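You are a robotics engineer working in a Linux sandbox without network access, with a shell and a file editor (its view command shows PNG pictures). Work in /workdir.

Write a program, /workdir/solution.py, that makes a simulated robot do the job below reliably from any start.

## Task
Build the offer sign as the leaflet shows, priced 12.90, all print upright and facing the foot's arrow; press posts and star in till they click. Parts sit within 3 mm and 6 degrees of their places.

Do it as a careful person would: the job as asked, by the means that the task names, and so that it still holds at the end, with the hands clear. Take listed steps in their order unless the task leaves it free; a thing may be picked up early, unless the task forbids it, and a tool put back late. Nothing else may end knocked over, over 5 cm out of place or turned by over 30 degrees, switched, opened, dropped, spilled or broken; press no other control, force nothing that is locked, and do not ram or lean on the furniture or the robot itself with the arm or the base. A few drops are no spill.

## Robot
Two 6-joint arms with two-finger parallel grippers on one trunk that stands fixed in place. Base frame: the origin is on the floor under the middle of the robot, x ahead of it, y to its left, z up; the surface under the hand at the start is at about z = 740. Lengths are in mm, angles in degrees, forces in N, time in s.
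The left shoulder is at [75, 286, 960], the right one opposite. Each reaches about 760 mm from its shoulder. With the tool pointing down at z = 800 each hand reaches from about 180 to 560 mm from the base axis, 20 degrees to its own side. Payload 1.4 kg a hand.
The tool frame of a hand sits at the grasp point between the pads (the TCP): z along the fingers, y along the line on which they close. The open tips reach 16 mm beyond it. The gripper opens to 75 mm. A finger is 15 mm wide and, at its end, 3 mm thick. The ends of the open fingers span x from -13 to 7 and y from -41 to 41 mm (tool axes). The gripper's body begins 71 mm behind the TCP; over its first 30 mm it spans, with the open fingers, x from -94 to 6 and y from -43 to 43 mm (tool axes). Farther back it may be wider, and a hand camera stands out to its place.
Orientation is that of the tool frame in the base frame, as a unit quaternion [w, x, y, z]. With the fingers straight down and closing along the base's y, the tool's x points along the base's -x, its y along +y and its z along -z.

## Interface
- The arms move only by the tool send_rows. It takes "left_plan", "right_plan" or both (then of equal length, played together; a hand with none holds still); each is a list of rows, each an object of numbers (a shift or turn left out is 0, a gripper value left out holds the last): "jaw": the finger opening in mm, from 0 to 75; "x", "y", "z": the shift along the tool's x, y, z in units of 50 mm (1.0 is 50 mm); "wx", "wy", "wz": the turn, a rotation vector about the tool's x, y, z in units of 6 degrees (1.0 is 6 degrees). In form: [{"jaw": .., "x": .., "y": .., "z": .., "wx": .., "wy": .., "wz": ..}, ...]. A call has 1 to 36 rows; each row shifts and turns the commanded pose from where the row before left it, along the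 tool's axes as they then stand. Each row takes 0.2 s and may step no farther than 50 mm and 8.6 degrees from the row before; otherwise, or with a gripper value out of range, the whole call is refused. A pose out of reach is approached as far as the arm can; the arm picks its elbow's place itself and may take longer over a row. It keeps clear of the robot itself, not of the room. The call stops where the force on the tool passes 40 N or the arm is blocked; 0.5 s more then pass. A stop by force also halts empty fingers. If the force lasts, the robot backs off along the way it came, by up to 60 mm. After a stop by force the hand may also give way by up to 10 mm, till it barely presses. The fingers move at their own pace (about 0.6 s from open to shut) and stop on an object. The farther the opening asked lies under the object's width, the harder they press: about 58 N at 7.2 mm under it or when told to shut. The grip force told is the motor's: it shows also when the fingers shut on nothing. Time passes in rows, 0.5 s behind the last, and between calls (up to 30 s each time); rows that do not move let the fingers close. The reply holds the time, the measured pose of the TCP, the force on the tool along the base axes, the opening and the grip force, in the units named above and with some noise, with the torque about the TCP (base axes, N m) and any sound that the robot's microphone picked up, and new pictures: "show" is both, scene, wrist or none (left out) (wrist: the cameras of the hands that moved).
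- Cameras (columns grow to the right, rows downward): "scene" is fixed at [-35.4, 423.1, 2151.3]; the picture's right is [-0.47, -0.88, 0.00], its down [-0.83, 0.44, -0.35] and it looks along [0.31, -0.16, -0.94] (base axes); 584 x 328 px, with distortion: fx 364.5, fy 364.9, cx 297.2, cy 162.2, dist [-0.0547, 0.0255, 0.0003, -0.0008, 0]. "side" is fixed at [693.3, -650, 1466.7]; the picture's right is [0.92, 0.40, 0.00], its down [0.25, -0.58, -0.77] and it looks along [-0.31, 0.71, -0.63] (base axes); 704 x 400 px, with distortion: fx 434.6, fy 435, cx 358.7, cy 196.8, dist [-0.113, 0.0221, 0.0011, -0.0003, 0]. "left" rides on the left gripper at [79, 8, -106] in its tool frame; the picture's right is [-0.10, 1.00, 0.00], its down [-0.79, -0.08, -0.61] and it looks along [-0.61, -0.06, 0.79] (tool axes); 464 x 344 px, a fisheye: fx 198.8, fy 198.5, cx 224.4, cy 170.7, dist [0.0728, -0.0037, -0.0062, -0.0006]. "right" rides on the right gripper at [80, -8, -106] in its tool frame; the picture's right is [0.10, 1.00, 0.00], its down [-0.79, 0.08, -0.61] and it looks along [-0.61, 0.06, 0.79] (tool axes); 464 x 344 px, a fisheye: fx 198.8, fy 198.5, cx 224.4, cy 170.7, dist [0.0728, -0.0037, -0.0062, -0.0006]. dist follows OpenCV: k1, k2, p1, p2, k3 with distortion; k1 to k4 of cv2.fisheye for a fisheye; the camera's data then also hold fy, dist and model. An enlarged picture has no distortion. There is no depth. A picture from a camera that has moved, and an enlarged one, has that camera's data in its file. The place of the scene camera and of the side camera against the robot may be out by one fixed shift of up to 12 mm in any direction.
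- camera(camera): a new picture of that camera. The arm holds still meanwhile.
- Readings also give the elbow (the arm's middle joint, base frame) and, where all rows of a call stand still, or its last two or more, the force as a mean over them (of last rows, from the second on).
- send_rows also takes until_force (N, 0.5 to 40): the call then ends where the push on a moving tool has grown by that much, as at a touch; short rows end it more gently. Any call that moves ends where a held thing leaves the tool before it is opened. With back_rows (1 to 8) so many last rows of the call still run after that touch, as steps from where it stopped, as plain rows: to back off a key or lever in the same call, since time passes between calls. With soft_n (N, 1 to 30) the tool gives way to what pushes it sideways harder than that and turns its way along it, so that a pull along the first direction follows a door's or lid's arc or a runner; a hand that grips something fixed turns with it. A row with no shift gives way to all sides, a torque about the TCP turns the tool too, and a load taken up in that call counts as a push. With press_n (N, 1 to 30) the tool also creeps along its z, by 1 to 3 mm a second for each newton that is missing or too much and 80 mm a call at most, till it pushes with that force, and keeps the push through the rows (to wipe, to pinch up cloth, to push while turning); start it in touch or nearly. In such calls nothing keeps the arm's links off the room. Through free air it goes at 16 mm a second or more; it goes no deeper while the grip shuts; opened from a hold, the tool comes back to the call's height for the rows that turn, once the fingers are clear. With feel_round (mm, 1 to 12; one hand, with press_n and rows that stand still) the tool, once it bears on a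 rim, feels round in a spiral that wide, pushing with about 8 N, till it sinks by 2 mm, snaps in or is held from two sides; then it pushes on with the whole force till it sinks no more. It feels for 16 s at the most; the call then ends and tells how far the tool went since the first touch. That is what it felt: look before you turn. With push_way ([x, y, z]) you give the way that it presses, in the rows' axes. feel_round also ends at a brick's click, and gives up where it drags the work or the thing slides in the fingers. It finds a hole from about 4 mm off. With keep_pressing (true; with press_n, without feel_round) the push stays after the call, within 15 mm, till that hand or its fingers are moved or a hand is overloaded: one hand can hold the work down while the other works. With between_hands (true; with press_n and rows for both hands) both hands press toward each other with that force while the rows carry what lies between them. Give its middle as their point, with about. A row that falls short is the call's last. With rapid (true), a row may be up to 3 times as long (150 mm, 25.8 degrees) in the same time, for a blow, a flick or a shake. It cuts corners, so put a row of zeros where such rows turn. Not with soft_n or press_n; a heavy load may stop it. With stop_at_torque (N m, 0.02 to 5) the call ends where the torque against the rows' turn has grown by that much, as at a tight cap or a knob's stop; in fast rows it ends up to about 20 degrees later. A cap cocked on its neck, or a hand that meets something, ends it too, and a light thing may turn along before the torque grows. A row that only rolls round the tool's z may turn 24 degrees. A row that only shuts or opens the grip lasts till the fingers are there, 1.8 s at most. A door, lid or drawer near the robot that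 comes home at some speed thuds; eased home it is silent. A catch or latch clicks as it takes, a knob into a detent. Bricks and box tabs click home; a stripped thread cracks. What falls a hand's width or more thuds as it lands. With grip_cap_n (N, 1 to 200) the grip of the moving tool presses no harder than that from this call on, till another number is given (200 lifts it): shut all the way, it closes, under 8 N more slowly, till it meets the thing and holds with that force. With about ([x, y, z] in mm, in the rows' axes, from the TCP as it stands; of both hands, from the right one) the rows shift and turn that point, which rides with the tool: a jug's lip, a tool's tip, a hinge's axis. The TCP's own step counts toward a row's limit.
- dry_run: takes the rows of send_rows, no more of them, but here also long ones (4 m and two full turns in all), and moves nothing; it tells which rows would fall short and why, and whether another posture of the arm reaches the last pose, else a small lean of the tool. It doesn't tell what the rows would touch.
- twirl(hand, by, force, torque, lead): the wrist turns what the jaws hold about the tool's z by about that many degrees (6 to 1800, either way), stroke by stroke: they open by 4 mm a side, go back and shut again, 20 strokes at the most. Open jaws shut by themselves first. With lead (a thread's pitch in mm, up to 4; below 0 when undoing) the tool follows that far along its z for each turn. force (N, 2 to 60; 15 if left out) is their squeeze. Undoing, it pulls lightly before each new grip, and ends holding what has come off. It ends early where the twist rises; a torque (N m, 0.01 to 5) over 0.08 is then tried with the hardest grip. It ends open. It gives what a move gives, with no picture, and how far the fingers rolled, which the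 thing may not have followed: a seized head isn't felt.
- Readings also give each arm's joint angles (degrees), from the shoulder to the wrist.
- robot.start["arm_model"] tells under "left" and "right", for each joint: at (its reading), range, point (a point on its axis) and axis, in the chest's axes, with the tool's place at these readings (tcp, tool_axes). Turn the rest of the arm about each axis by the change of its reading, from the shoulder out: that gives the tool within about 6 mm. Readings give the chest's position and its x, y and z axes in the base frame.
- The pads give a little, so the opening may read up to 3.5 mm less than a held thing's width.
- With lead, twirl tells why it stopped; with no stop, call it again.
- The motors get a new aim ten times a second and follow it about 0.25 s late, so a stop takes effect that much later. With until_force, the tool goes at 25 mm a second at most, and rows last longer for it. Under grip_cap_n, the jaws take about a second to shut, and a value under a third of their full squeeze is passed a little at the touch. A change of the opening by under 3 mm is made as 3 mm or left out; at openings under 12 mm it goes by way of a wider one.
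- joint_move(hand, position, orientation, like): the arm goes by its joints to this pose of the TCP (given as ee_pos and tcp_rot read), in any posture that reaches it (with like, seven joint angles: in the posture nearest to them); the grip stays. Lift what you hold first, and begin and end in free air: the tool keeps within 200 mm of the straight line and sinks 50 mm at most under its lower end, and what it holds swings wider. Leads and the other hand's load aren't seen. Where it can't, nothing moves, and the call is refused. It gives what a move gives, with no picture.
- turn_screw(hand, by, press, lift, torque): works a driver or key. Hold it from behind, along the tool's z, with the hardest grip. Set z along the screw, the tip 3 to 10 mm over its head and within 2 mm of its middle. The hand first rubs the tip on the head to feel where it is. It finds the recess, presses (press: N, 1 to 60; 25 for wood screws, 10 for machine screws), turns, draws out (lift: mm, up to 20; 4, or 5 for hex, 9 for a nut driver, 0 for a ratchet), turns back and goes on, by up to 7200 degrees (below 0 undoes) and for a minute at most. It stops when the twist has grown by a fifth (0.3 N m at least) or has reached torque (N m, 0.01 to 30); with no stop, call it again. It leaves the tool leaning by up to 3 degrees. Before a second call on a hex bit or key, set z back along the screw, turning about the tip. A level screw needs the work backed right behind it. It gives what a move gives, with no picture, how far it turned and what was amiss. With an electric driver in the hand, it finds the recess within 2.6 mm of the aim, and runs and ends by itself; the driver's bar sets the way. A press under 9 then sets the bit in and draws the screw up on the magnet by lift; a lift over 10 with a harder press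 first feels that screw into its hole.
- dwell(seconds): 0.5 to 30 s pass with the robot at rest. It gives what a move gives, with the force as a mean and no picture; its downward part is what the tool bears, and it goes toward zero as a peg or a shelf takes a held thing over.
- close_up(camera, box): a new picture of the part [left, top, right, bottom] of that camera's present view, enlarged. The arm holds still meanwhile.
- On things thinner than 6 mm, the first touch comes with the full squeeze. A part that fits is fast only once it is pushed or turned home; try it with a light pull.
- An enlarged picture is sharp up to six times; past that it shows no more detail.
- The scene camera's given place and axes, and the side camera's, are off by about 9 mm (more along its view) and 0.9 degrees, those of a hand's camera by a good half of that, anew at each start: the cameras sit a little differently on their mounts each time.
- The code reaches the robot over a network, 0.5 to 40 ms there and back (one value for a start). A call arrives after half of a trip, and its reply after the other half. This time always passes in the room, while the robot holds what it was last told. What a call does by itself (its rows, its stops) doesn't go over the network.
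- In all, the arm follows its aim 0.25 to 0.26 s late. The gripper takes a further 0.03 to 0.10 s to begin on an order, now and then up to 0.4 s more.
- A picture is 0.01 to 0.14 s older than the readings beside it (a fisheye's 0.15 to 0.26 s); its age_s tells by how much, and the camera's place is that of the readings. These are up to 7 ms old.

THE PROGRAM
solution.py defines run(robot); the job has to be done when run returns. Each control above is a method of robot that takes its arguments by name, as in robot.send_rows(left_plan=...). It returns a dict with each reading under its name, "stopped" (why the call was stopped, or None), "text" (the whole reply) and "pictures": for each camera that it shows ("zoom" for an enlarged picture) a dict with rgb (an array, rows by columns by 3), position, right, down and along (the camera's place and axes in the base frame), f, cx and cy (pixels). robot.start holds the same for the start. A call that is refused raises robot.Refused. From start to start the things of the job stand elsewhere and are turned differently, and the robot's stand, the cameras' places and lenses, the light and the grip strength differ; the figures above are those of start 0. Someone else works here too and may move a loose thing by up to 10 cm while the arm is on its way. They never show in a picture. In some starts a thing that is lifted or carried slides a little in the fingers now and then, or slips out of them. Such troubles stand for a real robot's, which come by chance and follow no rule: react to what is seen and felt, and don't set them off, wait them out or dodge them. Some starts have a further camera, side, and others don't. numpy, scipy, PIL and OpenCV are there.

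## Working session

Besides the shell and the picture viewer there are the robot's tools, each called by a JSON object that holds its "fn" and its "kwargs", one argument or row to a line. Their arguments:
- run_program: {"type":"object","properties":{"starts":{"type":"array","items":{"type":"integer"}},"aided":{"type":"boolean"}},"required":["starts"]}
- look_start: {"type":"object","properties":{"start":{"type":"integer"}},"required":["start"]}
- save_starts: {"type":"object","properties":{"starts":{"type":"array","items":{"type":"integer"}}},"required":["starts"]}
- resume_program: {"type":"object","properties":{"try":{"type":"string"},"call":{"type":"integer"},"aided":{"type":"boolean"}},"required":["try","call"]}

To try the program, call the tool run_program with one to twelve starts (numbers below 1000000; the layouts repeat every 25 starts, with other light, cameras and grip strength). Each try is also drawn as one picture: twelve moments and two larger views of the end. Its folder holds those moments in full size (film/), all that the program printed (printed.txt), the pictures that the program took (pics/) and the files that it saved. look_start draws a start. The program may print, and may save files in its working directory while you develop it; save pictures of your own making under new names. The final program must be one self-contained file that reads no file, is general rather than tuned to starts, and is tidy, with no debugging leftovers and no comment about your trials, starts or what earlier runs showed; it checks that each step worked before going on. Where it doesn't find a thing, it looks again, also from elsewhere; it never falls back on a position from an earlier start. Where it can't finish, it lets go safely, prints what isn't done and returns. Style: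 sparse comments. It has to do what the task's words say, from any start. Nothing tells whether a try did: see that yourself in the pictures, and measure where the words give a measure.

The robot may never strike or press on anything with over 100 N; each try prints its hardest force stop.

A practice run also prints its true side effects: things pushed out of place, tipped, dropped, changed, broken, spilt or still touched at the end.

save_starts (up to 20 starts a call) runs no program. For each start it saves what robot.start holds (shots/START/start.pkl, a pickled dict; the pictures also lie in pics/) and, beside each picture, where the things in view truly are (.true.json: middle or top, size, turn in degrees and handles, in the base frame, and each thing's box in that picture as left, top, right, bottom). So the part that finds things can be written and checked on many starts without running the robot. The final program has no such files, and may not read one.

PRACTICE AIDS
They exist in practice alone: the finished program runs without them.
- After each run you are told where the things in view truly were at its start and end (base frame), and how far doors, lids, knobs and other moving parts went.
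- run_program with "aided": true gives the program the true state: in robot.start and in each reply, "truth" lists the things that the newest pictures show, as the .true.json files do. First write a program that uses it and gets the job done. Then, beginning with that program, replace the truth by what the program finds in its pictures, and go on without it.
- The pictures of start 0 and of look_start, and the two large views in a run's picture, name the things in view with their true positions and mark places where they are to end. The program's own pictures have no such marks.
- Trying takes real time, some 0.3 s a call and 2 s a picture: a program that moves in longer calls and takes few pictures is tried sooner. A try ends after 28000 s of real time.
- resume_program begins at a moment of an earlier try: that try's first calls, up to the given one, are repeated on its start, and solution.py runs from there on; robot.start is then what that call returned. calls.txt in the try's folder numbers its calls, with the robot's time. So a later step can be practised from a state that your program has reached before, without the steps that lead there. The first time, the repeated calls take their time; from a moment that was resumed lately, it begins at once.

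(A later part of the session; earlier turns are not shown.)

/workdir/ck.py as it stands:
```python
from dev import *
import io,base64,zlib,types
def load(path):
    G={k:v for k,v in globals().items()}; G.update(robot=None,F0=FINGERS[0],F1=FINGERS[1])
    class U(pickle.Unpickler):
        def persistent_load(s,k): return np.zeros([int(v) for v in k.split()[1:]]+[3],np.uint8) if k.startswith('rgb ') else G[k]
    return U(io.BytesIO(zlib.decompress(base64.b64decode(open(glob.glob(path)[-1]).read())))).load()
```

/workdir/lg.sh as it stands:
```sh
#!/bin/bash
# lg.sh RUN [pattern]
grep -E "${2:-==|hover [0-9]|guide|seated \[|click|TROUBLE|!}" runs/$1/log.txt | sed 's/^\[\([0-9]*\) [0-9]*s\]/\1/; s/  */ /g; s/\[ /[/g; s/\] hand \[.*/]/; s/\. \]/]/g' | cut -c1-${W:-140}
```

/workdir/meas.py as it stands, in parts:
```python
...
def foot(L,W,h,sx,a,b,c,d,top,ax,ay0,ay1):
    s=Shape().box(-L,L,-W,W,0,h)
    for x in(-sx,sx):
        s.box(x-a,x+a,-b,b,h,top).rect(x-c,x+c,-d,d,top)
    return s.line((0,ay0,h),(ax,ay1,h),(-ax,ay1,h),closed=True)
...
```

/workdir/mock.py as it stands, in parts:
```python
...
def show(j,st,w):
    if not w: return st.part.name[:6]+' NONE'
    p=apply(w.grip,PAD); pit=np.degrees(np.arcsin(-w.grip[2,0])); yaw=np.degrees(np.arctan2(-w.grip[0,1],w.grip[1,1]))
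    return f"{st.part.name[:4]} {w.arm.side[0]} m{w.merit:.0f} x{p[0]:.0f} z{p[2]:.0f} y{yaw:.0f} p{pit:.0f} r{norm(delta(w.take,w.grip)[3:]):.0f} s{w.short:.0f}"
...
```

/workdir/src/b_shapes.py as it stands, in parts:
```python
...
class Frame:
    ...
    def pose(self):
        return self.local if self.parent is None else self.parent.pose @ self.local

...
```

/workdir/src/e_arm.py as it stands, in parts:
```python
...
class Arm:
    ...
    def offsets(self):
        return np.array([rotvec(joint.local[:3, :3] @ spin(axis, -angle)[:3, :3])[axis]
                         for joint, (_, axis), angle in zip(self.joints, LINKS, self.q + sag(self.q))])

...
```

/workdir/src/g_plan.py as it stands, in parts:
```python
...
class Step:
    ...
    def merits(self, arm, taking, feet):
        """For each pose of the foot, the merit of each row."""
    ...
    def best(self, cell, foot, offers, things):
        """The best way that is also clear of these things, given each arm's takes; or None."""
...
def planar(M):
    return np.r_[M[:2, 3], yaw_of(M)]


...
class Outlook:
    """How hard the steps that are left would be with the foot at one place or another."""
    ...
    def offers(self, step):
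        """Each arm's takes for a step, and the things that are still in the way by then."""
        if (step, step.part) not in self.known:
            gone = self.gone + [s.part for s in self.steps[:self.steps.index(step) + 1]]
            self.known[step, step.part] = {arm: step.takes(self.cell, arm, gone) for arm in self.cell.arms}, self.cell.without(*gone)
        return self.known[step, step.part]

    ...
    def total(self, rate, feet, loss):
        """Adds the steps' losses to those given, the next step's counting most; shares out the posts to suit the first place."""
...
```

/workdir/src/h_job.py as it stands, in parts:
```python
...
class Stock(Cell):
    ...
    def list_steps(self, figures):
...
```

```bash
cd /workdir; W=130 ./lg.sh 036_start5 '== head|in hand|guesses' | sed -n '/== head/,$p' | head -9; echo; W=200 ./lg.sh 036_start12 'foot goal|stroke|drag|grasp miss|shut|TROUBLE|!|stock \[|glide miss|foot at' | sed -n 1,32p; echo;  W=150 ./lg.sh 036_start6 '==|foot goal|stroke|drag|TROUBLE|!|stock \[|foot at|rail' | head -22
```

```text
452 == header slat left m27 x0 z32 yaw-0 p20 r0 s0 [1. 0.]
468 guesses [49.8 47.8 45.1 22.8 62.8 86.4]
468 in hand [-22.4 -0.1 -1.1 0. -0.2 -0.1]
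474 guesses [78.3 38.7 -14.7 58.8 75.3 30.8]
474 in hand [-21.5 0.3 0.1 0.2 -0.1 -0.1]
507 guesses [59.8 47.1 52.8 -18.4]
507 in hand [-25.1 0.7 0.3 0.5 -0.4 0.1]
540 guesses [70.3 61. 61.8]
540 in hand [-25. 1.2 0.4 0.8 -0.6 0.1]

45 foot goal [365. 102.5 120]
56 grasp miss [-0.8 -0.6 0.8 -0.4 -0.1 -0.1]
57 shut 21.6 [-1.2 -0.2 0.9 -0.4 -0.2 -0.1]
64 glide miss left [-12.4 -2.1 0.8] want [21.5 86.3 12.8 78.5 0.3 24.2] q [21.7 82.7 20.3 76.9 0. 24.1] lead [-0.3 4.3 1.1 3.5 0.3 -0.3] bias [0. 0.3 -0.5 0.5 -0.2 0]
68 glide miss left [-35.9 -12.9 -29.3] want [21.8 82.7 12.7 84.2 -0. 24.1] q [21.9 82.5 22.1 84.2 -0.1 24.6] lead [0.1 -0.1 -0.1 0.9 0.3 -0.1] bias [0. 0.3 -0.5 0.5 -0.2 0]
72 glide miss left [-1.7 -0. -32.9] want [21.8 82.8 12.7 93.8 -0.1 23.9] q [21.9 82.2 21.5 85.9 -0.1 23.7] lead [-0. 0.3 0.4 1.6 0.4 -0] bias [0. 0.3 -0.5 1. -0.2 0]
73 stroke right 44 59 foot w0.20
81 glide miss right [-4. -1.2 -10.4] want [19.5 68.9 40.6 43.8 5.4 24.7] q [19.5 69.6 41.3 43.5 5.3 24.7] lead [-0.1 0.6 -0.4 0. -0.1 0.1] bias [0.2 0.4 -0.5 0.3 0.3 0.2]
89 grasp miss [-3.3 1.4 -3.8 -0.1 -0.3 -0.1]
90 shut 32.4 [-3.6 0.9 -2.5 0.4 -0.6 -0.4]
90 TROUBLE the foot is not between the fingers
96 glide miss right [-3.9 -2. -8] want [20.8 68.8 39.5 44.5 10.2 23.4] q [20.7 69.2 40.2 44.4 10.2 23.6] lead [-0.1 -0.5 -1.8 1. -0.2 0.4] bias [0.2 0.4 -0.5 0.3 0.3 0.2]
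103 foot goal [365. 102.5 120]
103 stroke right 48 59 foot w0.20
116 grasp miss [-4. 2.1 -3.5 -0.2 -0.7 0.1]
117 shut 32.1 [-4.1 1.4 -3.4 0.5 -1.2 -0.2]
117 TROUBLE the foot is not between the fingers
123 glide miss right [-1.8 -1.2 -7.3] want [20.1 68.3 40.5 43.9 8.4 24.1] q [19.9 68.8 41. 43.5 8. 24] lead [-0.2 -0.9 -1. 0.8 -0.1 0.1] bias [-0.1 0.2 -0.1 -0.1 -0. -0.1]
130 foot goal [365. 102.5 120]
130 stroke right 48 59 foot w0.20
140 grasp miss [-2. 1.3 -4.8 -0.1 -0. 0]
141 shut 32.1 [-3.7 -1.1 -3.1 1.2 -0.8 -0.5]
141 TROUBLE the foot is not between the fingers
147 glide miss right [-3.2 -2. -9.6] want [20.2 69. 39.1 45. 8.7 24.1] q [20.1 70.1 38.8 45.4 8.4 24] lead [-0.1 -1.1 -1. 0.7 -0.2 0.2] bias [0. 0.5 -0.7 0.5 0. 0]
154 foot goal [365. 102.5 120]
154 stroke right 48 59 foot w0.20
158 TROUBLE the foot is not where it was
169 stock [('foot', False, array([45.4, -30.4, 0.2]))]
169 foot goal [365. 102.5 120]
169 stroke right 50 65 foot w1.08
174 glide miss right [-4.1 -0.6 -10.2] want [19. 73. 35.2 38. 16.8 18.6] q [19. 73.3 36.7 37.3 16.7 18.6] lead [0.3 0.9 -0.4 0.3 -0.1 -0.4] bias [0. 0.4 -0.1 0.4 0.2 -0.1]
179 grasp miss [-1. 0.3 -0.7 -0. -0.4 -0.1]

46 foot goal [435. 15. 110.]
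46 rail to [560. 460. 180.] left 19.339121056716362
70 top rail at [560.1 460.6 -179.9] [546.0, -121.0, 757.0]
70 stroke left 27 27 foot w1.09
84 drag [430.2 21.7 111.1] [435. 15. 110.] tilt 1.6 z 737.1 [1.1 -0.9 0.6]
88 drag [435.4 11.1 109.9] [435. 15. 110.] tilt 1.2 z 741.7 [1.1 -0.2 -0.6]
94 foot at [436.5 11.9 110.3] [439.0, 18.0, 757.0]
94 foot goal None
94 == post right m22 x0 z95 yaw90 p58 r0 s0 [1. 1.]
137 == post left m24 x0 z145 yaw90 p15 r0 s0 [-1. -1.]
154 ! send_rows None ['heard: snap']
160 == post right m22 x0 z95 yaw90 p58 r0 s0 [1. 1.]
200 == post right m24 x0 z145 yaw90 p15 r0 s0 [-1. -1.]
220 ! send_rows None ['heard: snap']
226 foot goal None
226 TROUBLE no hand can bring the name slat to its seat
239 foot goal None
239 TROUBLE no hand can bring the name slat to its seat
246 foot goal None
246 TROUBLE no hand can bring the name slat to its seat
253 foot goal None
253 TROUBLE no hand can bring the name slat to its seat
```

```bash
cd /workdir; cat > t12.py <<'E'
from ck import *
from mock import show
def job(path):
    j,e,c=load('runs/'+path+'.b64'); j.list_steps(e['figs'])
    for s,d in zip(j.steps,e['st']): s.__dict__.update(d)
    return j
if __name__=='__main__':
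  for p in sys.argv[1:]:
    j=job(p); print(p,planar(j.foot.pose),j.walls.local[:2,3],[a.offsets().round(1) for a in j.arms],[(a.root.local-a.base)[:3,3].round() for a in j.arms])
    O=Outlook(j,[])
    O.total(O.exact,j.foot.pose[None],np.zeros(1))
    for st in O.steps:
        off,things=O.offers(st)
        print('  ',show(j,st,st.best(j,j.foot.pose,off,things)),{a.side[0]:(int(np.isfinite(t).sum()),round(float(t.max()),1),round(float(st.merits(a,t,j.foot.pose[None]).max()),1),round(float(st.merits(a,0*np.nan_to_num(t,neginf=0)+12,j.foot.pose[None]).max()),1)) for a,(t,_) in off.items()})
E
python3 t12.py '036_start6/ck_*step0' '036_start6/ck_*step2' '036_start9/ck_*step0' '036_start9/ck_*step5'; W=150 ./lg.sh 036_start12 'rail|in hand' | head -5
```

```text
036_start6/ck_*step0 [436.48  11.89 110.31] [1030.  560.] [array([ 0.4, -0.9,  1.8, -0.4,  2. ,  4. ]), array([-0.3, -0.2, -0.1,  1.5,  1. , -2.6])] [array([ 6., -4.,  4.]), array([3., 1., 0.])]
   post r m22 x0 z95 y90 p58 r0 s0 {'l': (0, -inf, -inf, 19.8), 'r': (15, 10.0, 17.8, 19.8)}
   post r m22 x0 z95 y90 p58 r0 s0 {'l': (0, -inf, -inf, 19.8), 'r': (13, 10.0, 17.4, 19.8)}
   name s NONE {'l': (4, 12.0, -inf, -inf), 'r': (0, -inf, -inf, -inf)}
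   pric l m19 x30 z14 y180 p15 r0 s24 {'l': (70, 10.1, 14.2, 16.6), 'r': (0, -inf, -inf, -inf)}
   tile r m22 x7 z59 y-0 p12 r0 s0 {'l': (0, -inf, -inf, 18.5), 'r': (14, 12.0, 17.5, 17.5)}
   tile r m23 x-7 z58 y180 p-25 r0 s0 {'l': (0, -inf, -inf, 19.2), 'r': (13, 12.0, 18.1, 18.5)}
   tile r m25 x0 z59 y-0 p12 r0 s0 {'l': (0, -inf, -inf, 21.7), 'r': (20, 12.0, 19.7, 19.7)}
   tile r m23 x-7 z59 y-0 p12 r0 s0 {'l': (0, -inf, -inf, 20.6), 'r': (20, 12.0, 17.9, 17.9)}
   head l m20 x-40 z32 y180 p30 r6 s0 {'l': (62, 6.5, 14.6, 22.1), 'r': (0, -inf, -inf, 13.3)}
   top  l m23 x0 z12 y180 p30 r0 s0 {'l': (9, 9.0, 18.5, 22.7), 'r': (0, -inf, -inf, 17.2)}
   star l m27 x0 z52 y180 p30 r0 s0 {'l': (46, 12.0, 21.5, 21.5), 'r': (1, -13.7, -inf, 17.6)}
036_start6/ck_*step2 [436.9   12.25 110.06] [1030.  560.] [array([ 0.4, -0.8,  1.2, -0.2,  2.2,  4.3]), array([-0.2, -0.7,  0.5,  1.3,  1. , -2.3])] [array([ 4., -4.,  3.]), array([ 3., -0., -1.])]
   name s NONE {'l': (4, 12.0, -inf, -inf), 'r': (0, -inf, -inf, -inf)}
   pric l m19 x30 z14 y180 p15 r0 s24 {'l': (70, 10.1, 14.1, 16.5), 'r': (0, -inf, -inf, -inf)}
   tile r m22 x7 z59 y-0 p12 r0 s0 {'l': (0, -inf, -inf, 18.5), 'r': (14, 12.0, 17.0, 17.0)}
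   tile r m23 x-7 z58 y180 p-25 r0 s0 {'l': (0, -inf, -inf, 19.2), 'r': (13, 12.0, 18.0, 18.5)}
   tile r m25 x0 z58 y-0 p20 r0 s0 {'l': (0, -inf, -inf, 21.7), 'r': (20, 12.0, 19.6, 19.6)}
   tile r m22 x7 z58 y180 p-12 r0 s0 {'l': (0, -inf, -inf, 20.6), 'r': (20, 12.0, 17.4, 17.4)}
   head l m18 x-40 z32 y180 p30 r6 s0 {'l': (62, 4.9, 13.0, 22.1), 'r': (0, -inf, -inf, 13.2)}
   top  l m23 x0 z12 y180 p30 r0 s0 {'l': (8, 9.0, 18.5, 22.7), 'r': (0, -inf, -inf, 17.2)}
   star l m27 x0 z52 y180 p30 r0 s0 {'l': (46, 12.0, 21.5, 21.5), 'r': (1, -18.2, -inf, 17.5)}
036_start9/ck_*step0 [377.43  66.39  81.04] [926. 706.] [array([ 0.7, -0.5,  0.5, -1.1,  1.8, -1.2]), array([-0.7, -0.1,  0.5,  2.2, -1.7,  0.3])] [array([-9.,  3.,  2.]), array([ 4., -1.,  1.])]
   post r m22 x0 z95 y90 p58 r0 s0 {'l': (0, -inf, -inf, 19.6), 'r': (13, 10.0, 17.8, 19.8)}
   post r m22 x0 z95 y90 p70 r0 s0 {'l': (0, -inf, -inf, 19.8), 'r': (12, 10.0, 17.8, 19.8)}
   name l m13 x-40 z32 y-0 p-10 r0 s30 {'l': (4, 12.0, 8.4, 9.2), 'r': (0, -inf, -inf, -inf)}
   pric l m17 x25 z14 y180 p15 r0 s24 {'l': (70, 10.1, 12.2, 14.6), 'r': (0, -inf, -inf, 16.0)}
   tile r m24 x0 z58 y-0 p-0 r0 s0 {'l': (0, -inf, -inf, 18.5), 'r': (13, 12.0, 18.7, 18.7)}
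   tile r m24 x-7 z58 y-0 p25 r0 s0 {'l': (0, -inf, -inf, 21.7), 'r': (13, 12.0, 18.5, 18.5)}
   tile r m26 x0 z59 y-0 p12 r0 s0 {'l': (0, -inf, -inf, 21.7), 'r': (20, 12.0, 20.6, 20.6)}
   tile r m25 x-7 z59 y-0 p12 r0 s0 {'l': (0, -inf, -inf, 20.9), 'r': (20, 12.0, 20.3, 20.3)}
   head l m26 x-40 z32 y180 p30 r0 s0 {'l': (62, 12.0, 20.9, 21.8), 'r': (0, -inf, -inf, 22.1)}
   top  l m23 x0 z12 y-0 p30 r0 s0 {'l': (37, 9.4, 18.2, 22.7), 'r': (0, -inf, -inf, 22.7)}
   star l m25 x0 z52 y-0 p-30 r0 s0 {'l': (44, 12.0, 19.5, 21.5), 'r': (0, -inf, -inf, 21.5)}
036_start9/ck_*step5 [379.06  64.47  80.99] [926. 706.] [array([ 0.5, -0.4,  0.3, -1.1,  1.7, -1.1]), array([-0.8, -0.4,  0.5,  2.3, -2.1, -0.1])] [array([-8.,  2.,  2.]), array([ 7., -2., -1.])]
   tile r m24 x-7 z58 y-0 p25 r0 s0 {'l': (0, -inf, -inf, 21.7), 'r': (13, 12.0, 18.5, 18.5)}
   tile r m26 x0 z59 y-0 p12 r0 s0 {'l': (0, -inf, -inf, 21.7), 'r': (20, 12.0, 20.6, 20.6)}
   tile r m25 x-7 z59 y-0 p12 r0 s0 {'l': (0, -inf, -inf, 20.9), 'r': (20, 12.0, 20.3, 20.3)}
   head l m24 x-40 z32 y180 p30 r0 s0 {'l': (62, 12.0, 19.2, 21.8), 'r': (0, -inf, -inf, 22.1)}
   top  l m23 x0 z12 y-0 p-20 r0 s0 {'l': (37, 9.4, 18.2, 22.7), 'r': (0, -inf, -inf, 22.7)}
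   star l m25 x0 z52 y-0 p-30 r0 s0 {'l': (44, 12.0, 19.5, 21.5), 'r': (0, -inf, -inf, 21.5)}
45 rail to [460. 500. 0.] left 22.19890596753924
60 in hand [-25.7 0. 0.8 0. 2.6 -0.2]
63 in hand [-48.3 0. 0.8 0. 2.1 -0.2]
73 top rail at [444.7 490.5 1] [723.0, -119.0, 757.0]
247 in hand [-1.9 -6.1 -16.8 -1. 0.7 -0]
```

```bash
cd /workdir && ls && wc -l src/*.py
```

```text
an1.py
an2.py
an3.py
an4.py
an5.py
ck.py
dev.py
ed.py
ex
lay.py
lg.sh
meas.py
meas2.py
meas3.py
mk.py
mock.py
mont.py
p1.py
p2.py
p3.py
p4.py
p5.py
p6.py
pics
plot.py
runs
shots
solution.py
src
start0
t.py
t10.py
t11.py
t12.py
t2.py
t3.py
t4.py
t5.py
t6.py
t7.py
t8.py
t9.py
v
   115 src/a_geom.py
   169 src/b_shapes.py
   275 src/c_fit.py
   102 src/d_find.py
    74 src/dbg.py
   258 src/e_arm.py
    38 src/exp0.py
   248 src/f_cell.py
   376 src/g_plan.py
   135 src/h_job.py
   389 src/i_build.py
    42 src/kin0.py
  2221 total
```

```bash
cd /workdir && cat src/a_geom.py src/b_shapes.py src/c_fit.py
```

```text
"""Builds the offer sign with two soft arms, guided by edge models fitted to the hand cameras' pictures."""
import functools
import itertools
import re
from typing import NamedTuple

import cv2
import numpy as np
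from scipy.ndimage import maximum_filter1d
from scipy.sparse.csgraph import dijkstra
from scipy.spatial import ConvexHull, KDTree
from scipy.spatial.distance import cdist
from scipy.spatial.transform import Rotation


class Trouble(Exception):
    """A step did not work out."""


# ---------------------------------------------------------------- poses (mm, degrees)

DEG = np.pi / 180
EX, EY, EZ = np.eye(3)
TABLE = 740.0


def rot(v):
    return cv2.Rodrigues(np.asarray(v, float) * DEG)[0]


def rotvec(R):
    v = np.array([R[2, 1] - R[1, 2], R[0, 2] - R[2, 0], R[1, 0] - R[0, 1]]) / 2
    s, c = np.linalg.norm(v), (np.trace(R) - 1) / 2
    if s < 1e-6 and c < 0:
        return cv2.Rodrigues(np.ascontiguousarray(R))[0].ravel() / DEG
    return v * np.arctan2(s, c) / max(s, 1e-12) / DEG


def pose(p=(0, 0, 0), R=None):
    M = np.eye(4)
    M[:3, 3] = p
    if R is not None:
        M[:3, :3] = R
    return M


def shift(x=0.0, y=0.0, z=0.0):
    return pose((x, y, z))


def turn(x=0.0, y=0.0, z=0.0, about=(0, 0, 0)):
    R = rot((x, y, z))
    return pose(about - R @ np.asarray(about, float), R)


def inv(M):
    return pose(-M[:3, :3].T @ M[:3, 3], M[:3, :3].T)


def many(make, *values):
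    return np.array([make(*v) for v in itertools.product(*values)])


def spread(poses, P):
    """The points in each of the poses."""
    return P[:, :3] @ np.swapaxes(poses[..., :3, :3], -1, -2) + poses[..., None, :3, 3]


def apply(M, P):
    return np.asarray(P, float) @ M[:3, :3].T + M[:3, 3]


def nudge(d):
    return pose(d[:3], rot(d[3:]))


def delta(A, B):
    """B as seen from A: shift and rotation vector."""
    D = inv(A) @ B
    return np.r_[D[:3, 3], rotvec(D[:3, :3])]


def blend(A, B, t):
    return A @ nudge(delta(A, B) * t)


def flat(x, y, yaw, z=TABLE):
    return pose((x, y, z), rot((0, 0, yaw)))


def yaw_of(M):
    return np.arctan2(M[1, 0], M[0, 0]) / DEG


def tilt_of(M):
    return np.arccos(np.clip(M[2, 2], -1, 1)) / DEG


def wrap(a):
    return (a + 180) % 360 - 180


def norm(v):
    return float(np.linalg.norm(v))


def cross(a, b):
    return a[..., [1, 2, 0]] * b[..., [2, 0, 1]] - a[..., [2, 0, 1]] * b[..., [1, 2, 0]]


def tool(p, yaw=0.0, pitch=0.0, roll=0.0):
    """Fingers down, the camera toward -x turned by yaw; pitch leans them away from the camera's side."""
    return pose(p, rot((0, 0, yaw)) @ rot((0, -pitch, 0)) @ rot((roll, 0, 0)) @ np.diag([-1.0, 1, -1]))


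# ---------------------------------------------------------------- shapes: origin under the middle, print toward -y

def span(half, count):
    return np.linspace(-half, half, count)


class Shape:
    """Convex solids with their colours, edges to fit, boxes to keep clear of, and coloured spots to search for."""

    def __init__(self):
        self.planes, self.corners, self.colours, self.edges, self.boxes, self.spots = [], [], [], [], [], []

    def solid(self, points, colour=None):
        points = np.array(points, float)
        planes = np.unique(ConvexHull(points).equations.round(5), axis=0)
        self.planes.append(planes)
        self.corners.append(points)
        self.colours.append(colour)
        return self

    def line(self, *points, closed=False):
        points = list(points) + list(points[:1]) * closed
        self.edges += [np.array(pair, float) for pair in zip(points, points[1:])]
        return self

    def rect(self, x0, x1, y0, y1, z):
        return self.line((x0, y0, z), (x1, y0, z), (x1, y1, z), (x0, y1, z), closed=True)

    def ring(self, x, y, z, r):
        return self.line(*[(x + r * np.cos(a), y + r * np.sin(a), z) for a in np.arange(16) * np.pi / 8], closed=True)

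    def bound(self, *limits):
        limits = np.reshape(limits, (3, 2))
        self.boxes.append((limits.mean(1), np.ptp(limits, axis=1) / 2))
        return self

    def spot(self, colour, xs, ys, zs):
        self.spots += [(colour, p) for p in itertools.product(xs, ys, zs)]
        return self

    def rim(self, x, y, z):
        self.spot('table', span(x - 10, int(x / 16)), (-y, y), [z])
        return self.spot('table', (-x, x), span(y - 14, 2 + int(y / 20)), [z])

    def block(self, x0, x1, y0, y1, z0, z1, colour=None):
        return self.bound(x0, x1, y0, y1, z0, z1).solid(list(itertools.product((x0, x1), (y0, y1), (z0, z1))), colour)

    def box(self, x0, x1, y0, y1, z0, z1, colour=None, bottom=True):
        self.block(x0, x1, y0, y1, z0, z1, colour).rect(x0, x1, y0, y1, z1)
        if bottom:
            self.rect(x0, x1, y0, y1, z0)
        for x, y in itertools.product((x0, x1), (y0, y1)):
            self.line((x, y, z0), (x, y, z1))
        return self


class Frame:
    """A pose relative to a parent."""

    def __init__(self, name, local, shape=None, parent=None):
        self.name, self.local, self.shape, self.parent = name, local, shape, parent

    @property
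    def pose(self):
        return self.local if self.parent is None else self.parent.pose @ self.local

    def chain(self):
        return [self] + (self.parent.chain() if self.parent else [])

    def attach(self, parent):
        self.local = self.pose if parent is None else inv(parent.pose) @ self.pose
        self.parent = parent


SOCKET_X, SOCKET_TOP, SOCKET_FLOOR = 106.0, 34.0, 12.0
POST_TOP, PIN_TOP = 185.0, 197.0
POCKETS, POCKET_TOP = (-66.4, -24.1, 24.1, 66.4), 22.0
STAR_MIDDLE = 47.0


def foot_shape():
    s = Shape().box(-129.6, 129.6, -44.8, 44.8, 0, 11.4, 'dark')
    for x in (-SOCKET_X, SOCKET_X):
        s.box(x - 17.9, x + 17.9, -14.95, 14.95, 12, SOCKET_TOP, 'dark').rect(x - 12.35, x + 12.35, -9.4, 9.4, SOCKET_TOP)
    s.spot('dark', span(120, 8), (-35, 0, 35), [10]).spot('yellow', (-7, 7), (-25, -30), [10]).rim(142, 57, 10)
    arrow = [(0, -42.7), (26, -19.7), (-26, -19.7)]
    return s.solid([(x, y, z) for x, y in arrow for z in (11, 11.6)], 'yellow').line(*[(x, y, 11.6) for x, y in arrow], closed=True)


def post_shape():
    s = Shape().block(-5.8, 5.8, -3, 3, 0, POST_TOP).block(-12, 12, -9, 9, 0, 22).rect(-12, 12, -9, 9, 0).rect(-12, 12, -9, 9, 22)
    for y in (-1, 1):
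        s.block(-12, 12, 3 * y, 9 * y, 0, POST_TOP).rect(-12, 12, 4.55 * y, 9 * y, POST_TOP)
        for x in (-12, 12):
            s.line((x, 9 * y, 0), (x, 9 * y, POST_TOP)).line((x, 3 * y, 22), (x, 3 * y, POST_TOP - 10))
    return s.block(-3.5, 3.5, -3.5, 3.5, POST_TOP, PIN_TOP - 1).spot('white', [0], (-6, 6), [182])


def cassette_shape():
    s = Shape().box(-92, 92, -9, 9, 0, POCKET_TOP, 'dark').box(-4.2, 4.2, -4, 4, POCKET_TOP, 36.5, 'dark', bottom=False)
    for x in (-1, 1):
        s.box(87.4 * x, 99.5 * x, -2.5, 2.5, 0, 76, 'dark')
    for x in POCKETS:
        s.rect(x - 19.65, x + 19.65, -3, 3, POCKET_TOP)
    return s.spot('dark', span(90, 10), [0], [20]).spot('dark', (-93, 93), [0], (40, 50, 70)).rim(114, 23, 10)


def rail_shape():
    s = Shape().box(-120, 120, -11, 11, 0, 18, 'dark').rect(-15.5, 15.5, -3.1, 3.1, 18)
    s.spot('dark', span(114, 12), (-5, 5), [10]).rim(132, 22, 10)
    return s.ring(SOCKET_X, 0, 18, 4.7).ring(-SOCKET_X, 0, 18, 4.7)


def star_shape():
    def point(k):
        r = 26 if k % 2 else 34
        return r * np.sin(k * np.pi / 12), STAR_MIDDLE + r * np.cos(k * np.pi / 12)

    s = Shape().block(-15, 15, -2.5, 2.5, 0, STAR_MIDDLE, 'orange').bound(-32, 32, -2.5, 2.5, 20, 80)
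    for corners in [range(1, 24, 2)] + [(k - 1, k, k + 1) for k in range(0, 24, 2)]:
        s.solid([(x, y, z) for x, z in map(point, corners) for y in (-2.5, 2.5)], 'orange')
    outline = [point(k) for k in range(-10, 11)] + [(15, 17), (15, 0), (-15, 0), (-15, 17)]
    for y in (-2.5, 2.5):
        s.line(*[(x, y, z) for x, z in outline[:-4]]).line(*[(x, y, z) for x, z in outline[-4:]])
    return s.spot('orange', (-20, 0, 20), [0], (32, 62))


def plate_shape(length, height, colour):
    s = Shape().box(-length / 2, length / 2, -2.5, 2.5, 0, height, colour)
    return s if colour == 'white' else s.spot(colour, span(length / 2 - 8, 2 + length // 30), [0], [height - 10])


def block_shape(length, width, height):
    s = Shape().box(-length / 2, length / 2, -width / 2, width / 2, 0, height, 'wood')
    s.spot('wood', span(length / 2 - 8, 7), span(width / 2 - 8, 4), [height])
    return s.rim(length / 2 + 14, width / 2 + 14, 10)


def leaflet_shape():
    face = [(-210, 0, 0), (210, 0, 0), (210, 148, 257), (-210, 148, 257)]
    s = Shape().solid(face + [(x, y + 1, z) for x, y, z in face], 'white').line(*face, closed=True)
    for z in range(0, 257, 32):
        s.bound(-210, 210, 0.577 * z, 260, 0, min(z + 32, 257))
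    for z in (10, 100, 180, 240):
        s.spot('white', (-200, 200) if z > 10 else span(200, 8), [0.577 * z], [z])
    s.spot('dark', (60, 100, 150, 180), [23], [40]).spot('table', span(200, 9), [-15], [0])
    return s.spot('table', (-225, 225), (0, 30), [0])


def finger_shape(side):
    """In the tool's axes, with the pad at y = 0."""
    def points(*P):
        return [(x, y * side, z) for x, y, z in P]

    a, b, c, d = (5, 0, 16), (5, 2.8, 16), (-7.3, 0, 16), (-7.3, 2.8, 16)
    kink, outer, inner, bend = (5, 7.3, -10.1), (5.5, 23.6, -50), (5, 3.2, -50), (5, 0, -10.1)
    heel, fin = (-25.9, 0, -10.1), (-45.4, 2.2, -25)
    s = Shape().solid(points(a, b, c, d, kink, bend, heel, (-25.9, 6.3, -10.1)), 'dark')
    s.solid(points(kink, bend, heel, (-25.9, 6.3, -10.1), fin, outer, inner, (-45.4, 4.2, -50), (-45.4, 21.6, -50)), 'dark')
    return s.line(*points(outer, kink, b, a, bend)).line(*points(a, c, heel, fin)).line(*points(b, d, c))


FOOT, POST, CASSETTE, RAIL, STAR = foot_shape(), post_shape(), cassette_shape(), rail_shape(), star_shape()
NAME, HEADER, TILE = plate_shape(199, 42, 'white'), plate_shape(199, 42, 'red'), plate_shape(38, 64, 'yellow')
POST_BLOCK, SLAT_BLOCK, TILE_BLOCK = block_shape(150, 70, 34), block_shape(230, 150, 20), block_shape(210, 105, 22)
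LEAFLET = leaflet_shape()
FINGERS = finger_shape(1), finger_shape(-1)
PALM = Shape().block(-60, 16, -62, 62, -95, -52, 'dark').block(-75, 0, -38, 38, -180, -95, 'dark')

# ---------------------------------------------------------------- fitting shapes to pictures

COLOURS = [None, 'dark', 'yellow', 'red', 'orange', 'white', 'wood']


def ramp(v, lo, hi):
    return np.clip((v - lo) / (hi - lo), 0, 1)


def colour_masks(rgb):
    """How much each pixel looks like each colour, judged against the teal of the table."""
    smooth = cv2.GaussianBlur(rgb.astype(np.float32), (0, 0), 0.8)
    red, green, blue = np.log(smooth + 10).transpose(2, 0, 1)
    a, b, v = red - green, blue - green, smooth.max(2)
    teal = (a < -0.11) & (a > -0.5) & (np.abs(b) < 0.15) & (v > 55)
    if teal.mean() > 0.04:
        a, b, v = a - np.median(a[teal]) - 0.22, b - np.median(b[teal]) + 0.02, v / np.median(v[teal])
    else:
        v = v / 140
    strong = ramp(-b, 0.45, 0.65)
    return {'table': ramp(-a, 0.11, 0.16) * ramp(b, -0.2, -0.12) * ramp(v, 0.35, 0.5),
            'dark': ramp(-v, -0.85, -0.68) * ramp(b, -0.25, -0.15) * np.maximum(ramp(a, -0.18, -0.12), ramp(-v, -0.5, -0.35)),
            'yellow': strong * ramp(-a, -0.42, -0.3),
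            'orange': strong * ramp(a, 0.28, 0.38) * (1 - ramp(a, 0.65, 0.8) * ramp(b, -0.9, -0.7)),
            'red': ramp(a, 0.35, 0.55) * ramp(b, -0.8, -0.6),
            'wood': ramp(a, 0.06, 0.12) * ramp(-a, -0.42, -0.32) * ramp(-b, 0.12, 0.19) * ramp(b, -0.7, -0.55),
            'white': ramp(a, -0.13, -0.06) * ramp(-a, -0.18, -0.11) * ramp(b, -0.25, -0.17) * ramp(v, 0.6, 0.8)}


class View:
    """An enlarged (pinhole) picture and the frame of the camera that took it."""

    def __init__(self, picture, camera):
        self.rgb, self.camera = np.ascontiguousarray(picture['rgb']), camera
        self.f, self.centre = picture['f'], np.array([picture['cx'], picture['cy']]) - 0.5
        self.size = np.array(self.rgb.shape[1::-1])
        smooth = cv2.GaussianBlur(self.rgb.astype(np.float32), (0, 0), 0.8)
        self.tone = 60 * np.log(smooth + 25)
        self.masks = {}

    def project(self, P):
        d = apply(inv(self.camera.pose), P)
        return d[..., :2] / np.maximum(d[..., 2:], 1e-3) * self.f + self.centre, d[..., 2]

    def rays(self, uv):
        d = np.c_[(uv - self.centre) / self.f, np.ones(len(uv))] @ self.camera.pose[:3, :3].T
        return d / np.linalg.norm(d, axis=1)[:, None]

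    def inside(self, uv, margin=2):
        return np.all((uv > margin) & (uv < self.size - 1 - margin), axis=-1)

    def mask(self, colour):
        if not self.masks:
            self.masks = colour_masks(self.rgb)
        return self.masks[colour]


def sample(image, uv):
    uv = uv.astype(np.float32)
    return cv2.remap(image, uv[..., 0], uv[..., 1], cv2.INTER_LINEAR, borderMode=cv2.BORDER_REPLICATE)


def cast(origin, rays, frames):
    """For each ray: how far it goes, and the frame's number and the colour of the solid that it meets."""
    depth, owner, colour = np.full(len(rays), np.inf), np.full(len(rays), -1), np.zeros(len(rays), int)
    for i, frame in enumerate(frames):
        M = inv(frame.pose)
        o, d = apply(M, origin), rays @ M[:3, :3].T
        for planes, corners, name in zip(frame.shape.planes, frame.shape.corners, frame.shape.colours):
            middle = corners.mean(0)
            off = middle - o
            radius2 = ((corners - middle) ** 2).sum(1).max()
            near = np.flatnonzero(off @ off - np.maximum(d @ off, 0) ** 2 < radius2)
            if not len(near):
                continue
            slope = planes[:, :3] @ d[near].T
            t = -(planes[:, :3] @ o + planes[:, 3])[:, None] / np.where(np.abs(slope) < 1e-9, 1e-9, slope)
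            enter, leave = np.where(slope < 0, t, -np.inf).max(0), np.where(slope >= 0, t, np.inf).min(0)
            hit = (enter < leave - 0.05) & (enter > 0) & (enter < depth[near])
            depth[near[hit]], owner[near[hit]], colour[near[hit]] = enter[hit], i, COLOURS.index(name)
    return depth, owner, colour


class Edges:
    """Points on the visible edges of some frames in one view, with the picture's profile across each."""

    def __init__(self, view, targets, scene, free, gap):
        self.view = view
        eye = view.camera.pose[:3, 3]
        P, D, who, axis = [], [], [], []
        for i, frame in enumerate(targets):
            ends = apply(frame.pose, frame.shape.edges)
            uv, z = view.project(ends)
            length = np.linalg.norm(ends[:, 1] - ends[:, 0], axis=1)
            pixels = np.where(z.min(1) > 20, np.linalg.norm(uv[:, 1] - uv[:, 0], axis=1), length * view.f / 80)
            count = np.where(pixels > 4, np.clip(np.maximum(pixels / gap, np.minimum(pixels / 5, 4)), 1, 300), 0).astype(int)
            k = np.repeat(np.arange(len(ends)), count)
            t = (np.arange(len(k)) - np.repeat(np.cumsum(count) - count, count) + 0.5) / count[k]
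            margin = np.minimum(0.3, 2.5 / np.maximum(pixels[k], 1))
            along = ends[k, 1] - ends[k, 0]
            P.append(ends[k, 0] + (margin + t * (1 - 2 * margin))[:, None] * along)
            D.append(along / length[k, None])
            who.append(np.full(len(k), i))
            axis.append(np.abs(along @ frame.pose[:3, :3]).argmax(1))
        P, D, who, axis = map(np.concatenate, (P, D, who, axis))
        uv, z = view.project(P)
        keep = (z > 20) & view.inside(uv, 4)
        P, D, who, axis, uv = P[keep], D[keep], who[keep], axis[keep], uv[keep]
        tangent = view.project(P + 0.1 * D)[0] - uv
        tangent /= np.linalg.norm(tangent, axis=1)[:, None] + 1e-12
        normal = tangent[:, ::-1] * [1, -1]
        rays = view.rays(np.r_[uv, uv - 2 * normal, uv + 2 * normal])
        depth, owner, colour = [a.reshape(3, -1) for a in cast(eye, rays, scene)]
        distance = np.linalg.norm(P - eye, axis=1)
        own = owner == np.array([scene.index(f) for f in targets])[who]
        keep = (depth[0] > distance - 0.7) & np.all(own[1:] | (depth[1:] > distance - 6), axis=0)
        self.P, self.who, self.uv, self.normal, self.tangent = P[keep], who[keep], uv[keep], normal[keep], tangent[keep]
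        self.sides = np.where(own[1:], colour[1:], 0)[:, keep]
        self.outside, self.axis = ~own[1:, keep], axis[keep]
        self.blur = np.clip(0.35 * view.f / distance[keep], 1, 2.2)  # close up, rounded edges show
        self.J = self.jacobian(targets, free)

    def jacobian(self, targets, free):
        C = self.view.camera.pose
        d = apply(inv(C), self.P)
        g = np.c_[self.normal, -(self.normal * d[:, :2]).sum(1) / d[:, 2]] * self.view.f / d[:, 2:] @ C[:3, :3].T
        J = np.zeros((len(g), 6 * len(free)))
        for k, frame in enumerate(free):
            sign = np.array([frame in t.chain() for t in targets], float)[self.who] - (frame in self.view.camera.chain())
            M = frame.pose
            J[:, 6 * k:6 * k + 6] = sign[:, None] * np.c_[g @ M[:3, :3], cross(self.P - M[:3, 3], g) @ M[:3, :3] * DEG]
        return J

    def profile(self, reach):
        """How much each pixel across each point looks like that edge (0 to 1), and the raw contrast there."""
        offsets = np.arange(-reach - 3, reach + 4)
        uv = self.uv[:, None] + offsets[None, :, None] * self.normal[:, None]
        rows = [sample(self.view.tone, uv + t * self.tangent[:, None]) for t in (-2.5, 0, 2.5)]
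        mean = sum(rows) / 3
        across = np.linalg.norm(mean[:, 4:-2] - mean[:, 2:-4], axis=2) / 2
        askew = np.linalg.norm(rows[2] - rows[0], axis=2)[:, 3:-3] / 5
        peak = (across >= maximum_filter1d(across, 3, axis=1)) & self.view.inside(uv[:, 3:-3], 1)
        contrast = np.maximum(across - 1.5 * askew, 0)
        score = peak * contrast ** 2 / (contrast ** 2 + 2.5)
        for index in np.unique(self.sides[self.sides > 0]):
            match = sample(self.view.mask(COLOURS[index]), uv)
            for side, (here, there) in enumerate([(match[:, 1:-5], match[:, 5:-1]), (match[:, 5:-1], match[:, 1:-5])]):
                rows = self.sides[side] == index
                score[rows] *= 0.25 + 0.75 * here[rows]
                rows &= self.outside[1 - side]
                score[rows] *= 1 - 0.4 * there[rows]
        return score, across


class Belief:
    """The joint uncertainty of all frames: a shift and a turn for each, in its own axes."""

    def __init__(self):
        self.frames, self.cov = [], np.zeros((0, 0))

    def slots(self, frames):
        return np.concatenate([6 * self.frames.index(f) + np.arange(6) for f in frames])

    def loosen(self, frame, sigmas, keep=1.0, pivot=(0, 0, 0)):
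        if frame not in self.frames:
            self.frames.append(frame)
            self.cov = np.pad(self.cov, (0, 6))
        k = self.slots([frame])
        self.cov[k] *= keep
        self.cov[:, k] *= keep
        modes = np.diag(np.array(sigmas, float))
        modes[:3, 3:] = cross(np.array(pivot, float), modes[3:, 3:] * DEG).T
        self.cov[np.ix_(k, k)] += modes @ modes.T


class Fit:
    """Moves the frames, within their uncertainty, until the targets' edges lie on the pictures' edges."""

    def __init__(self, belief, jobs, scene, tries=300):
        self.belief, self.jobs, self.scene = belief, jobs, scene
        involved = [f for view, targets in jobs for t in [view.camera, *targets] for f in t.chain()]
        self.free = [f for f in belief.frames if f in involved]
        k = belief.slots(self.free)
        variance, axes = np.linalg.eigh(belief.cov[np.ix_(k, k)])
        sigma, axes = np.sqrt(variance[variance > 1e-6]), axes[:, variance > 1e-6]
        self.root, self.gain = axes * sigma, belief.cov[:, k] @ axes / sigma
        self.means, self.state = [f.local for f in belief.frames], np.zeros(len(sigma))
        if tries:
            self.search(tries)
        for width in (2.5, 1.5, 1.0):
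            self.refine(width)

    def collect(self, gap):
        self.sets = [Edges(view, targets, self.scene, self.free, gap) for view, targets in self.jobs]
        self.targets = [targets[i] for e, (_, targets) in zip(self.sets, self.jobs) for i in e.who]
        self.axis = np.concatenate([e.axis for e in self.sets])
        return np.concatenate([e.J for e in self.sets]) @ self.root

    def profiles(self, reach):
        return [np.concatenate(a) for a in zip(*[e.profile(reach) for e in self.sets if len(e.P)])]

    def move(self, state):
        self.state = state
        for frame, mean, d in zip(self.belief.frames, self.means, (self.gain @ state).reshape(-1, 6)):
            frame.local = mean @ nudge(d)

    def undo(self):
        self.move(0 * self.state)

    def accept(self):
        self.belief.cov = self.belief.cov - self.gain @ (np.eye(len(self.state)) - self.cov) @ self.gain.T

    def search(self, tries):
        J = self.collect(13)
        if len(J) < 6:
            return
        effect, axes = np.linalg.eigh(J.T @ J)
        axes = axes[:, effect >= min(1.0, effect[-1])]
        J = (J @ axes).astype(np.float32)
        reach = int(np.clip(3 * np.percentile(np.linalg.norm(J, axis=1), 85) + 4, 8, 90))
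        score = self.profiles(reach)[0]
        x = np.arange(-reach, reach + 1, dtype=np.float32)
        H = np.random.default_rng(0).normal(size=(tries, J.shape[1])) * np.linspace(0, 1.7, tries)[:, None] ** 0.5

        def cells():
            return np.arange(len(J)) * len(x) + np.clip(np.rint(H.astype(np.float32) @ J.T), -reach, reach).astype(int) + reach

        for width, share in ((reach / 6, 1), (reach / 10, 1), (3, 0.3), (2, 0.3), (1.3, 1)):
            width = max(width, 1.3)
            kernel = np.exp(-0.5 * ((x[:, None] - x) / width) ** 2)
            mass = (score @ kernel).astype(np.float32)
            pull = (((score * x) @ kernel - mass * x) / (mass + 0.3)).astype(np.float32).ravel()
            gain = np.linalg.inv(J.T @ J * (0.125 / width ** 2) + np.eye(J.shape[1]))
            for _ in range(5):
                H = H + (pull[cells()] @ J * (0.25 / width ** 2) - H) @ gain
            merit = np.minimum(mass, 1).ravel()[cells()].sum(1) - 0.7 * (H * H).sum(1)
            H = H[np.argsort(-merit)[:max(1, int(len(H) * share))]]
        self.move(axes @ H[0])

    def refine(self, width, reach=8):
        J = self.collect(8)
        self.cov, self.weights = np.eye(len(self.state)), np.zeros(len(J))
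        if not len(J):
            return
        score, across = self.profiles(reach)
        left, right = np.roll(across, 1, axis=1), np.roll(across, -1, axis=1)
        x = np.arange(-reach, reach + 1) + np.clip((right - left) / (2 * (2 * across - left - right) + 1e-9), -0.5, 0.5)
        rows, d, blur = np.arange(len(J)), np.zeros(J.shape[1]), np.concatenate([e.blur for e in self.sets])
        for _ in range(6):
            miss = x - (J @ d)[:, None]
            likely = score * np.exp(-0.5 * (miss / (width * blur[:, None])) ** 2)
            best = likely.argmax(1)
            self.weights = likely[rows, best]
            weighted = J.T * self.weights * 0.5 / blur ** 2
            self.cov = np.linalg.inv(weighted @ J + np.eye(len(d)))
            d = d + self.cov @ (weighted @ miss[rows, best] - self.state - d)
        self.move(self.state + d)

    def share(self, frames):
        return np.array([t in frames for t in self.targets], bool)

    def support(self, *frames):
        """The share of these frames' edge points that the pictures bear out; next to none if few are in view."""
        w = self.weights[self.share(frames)]
        return float(w.sum() / (len(w) + 4))

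    def weakest(self, *frames):
        """The same for the edges along each axis, the least; a thing slid along one axis still fits that one."""
        groups = [self.weights[self.share(frames) & (self.axis == k)] for k in range(3)]
        return min([self.support(*frames)] + [(w.sum() + 4) / (len(w) + 4) for w in groups])

    def evidence(self, *frames):
        """How well the pictures bear out these frames' height: upright edges can only speak against it."""
        gain = self.weights - 0.3
        return float(np.where(self.axis == 2, np.minimum(gain, 0), gain)[self.share(frames)].sum())
```

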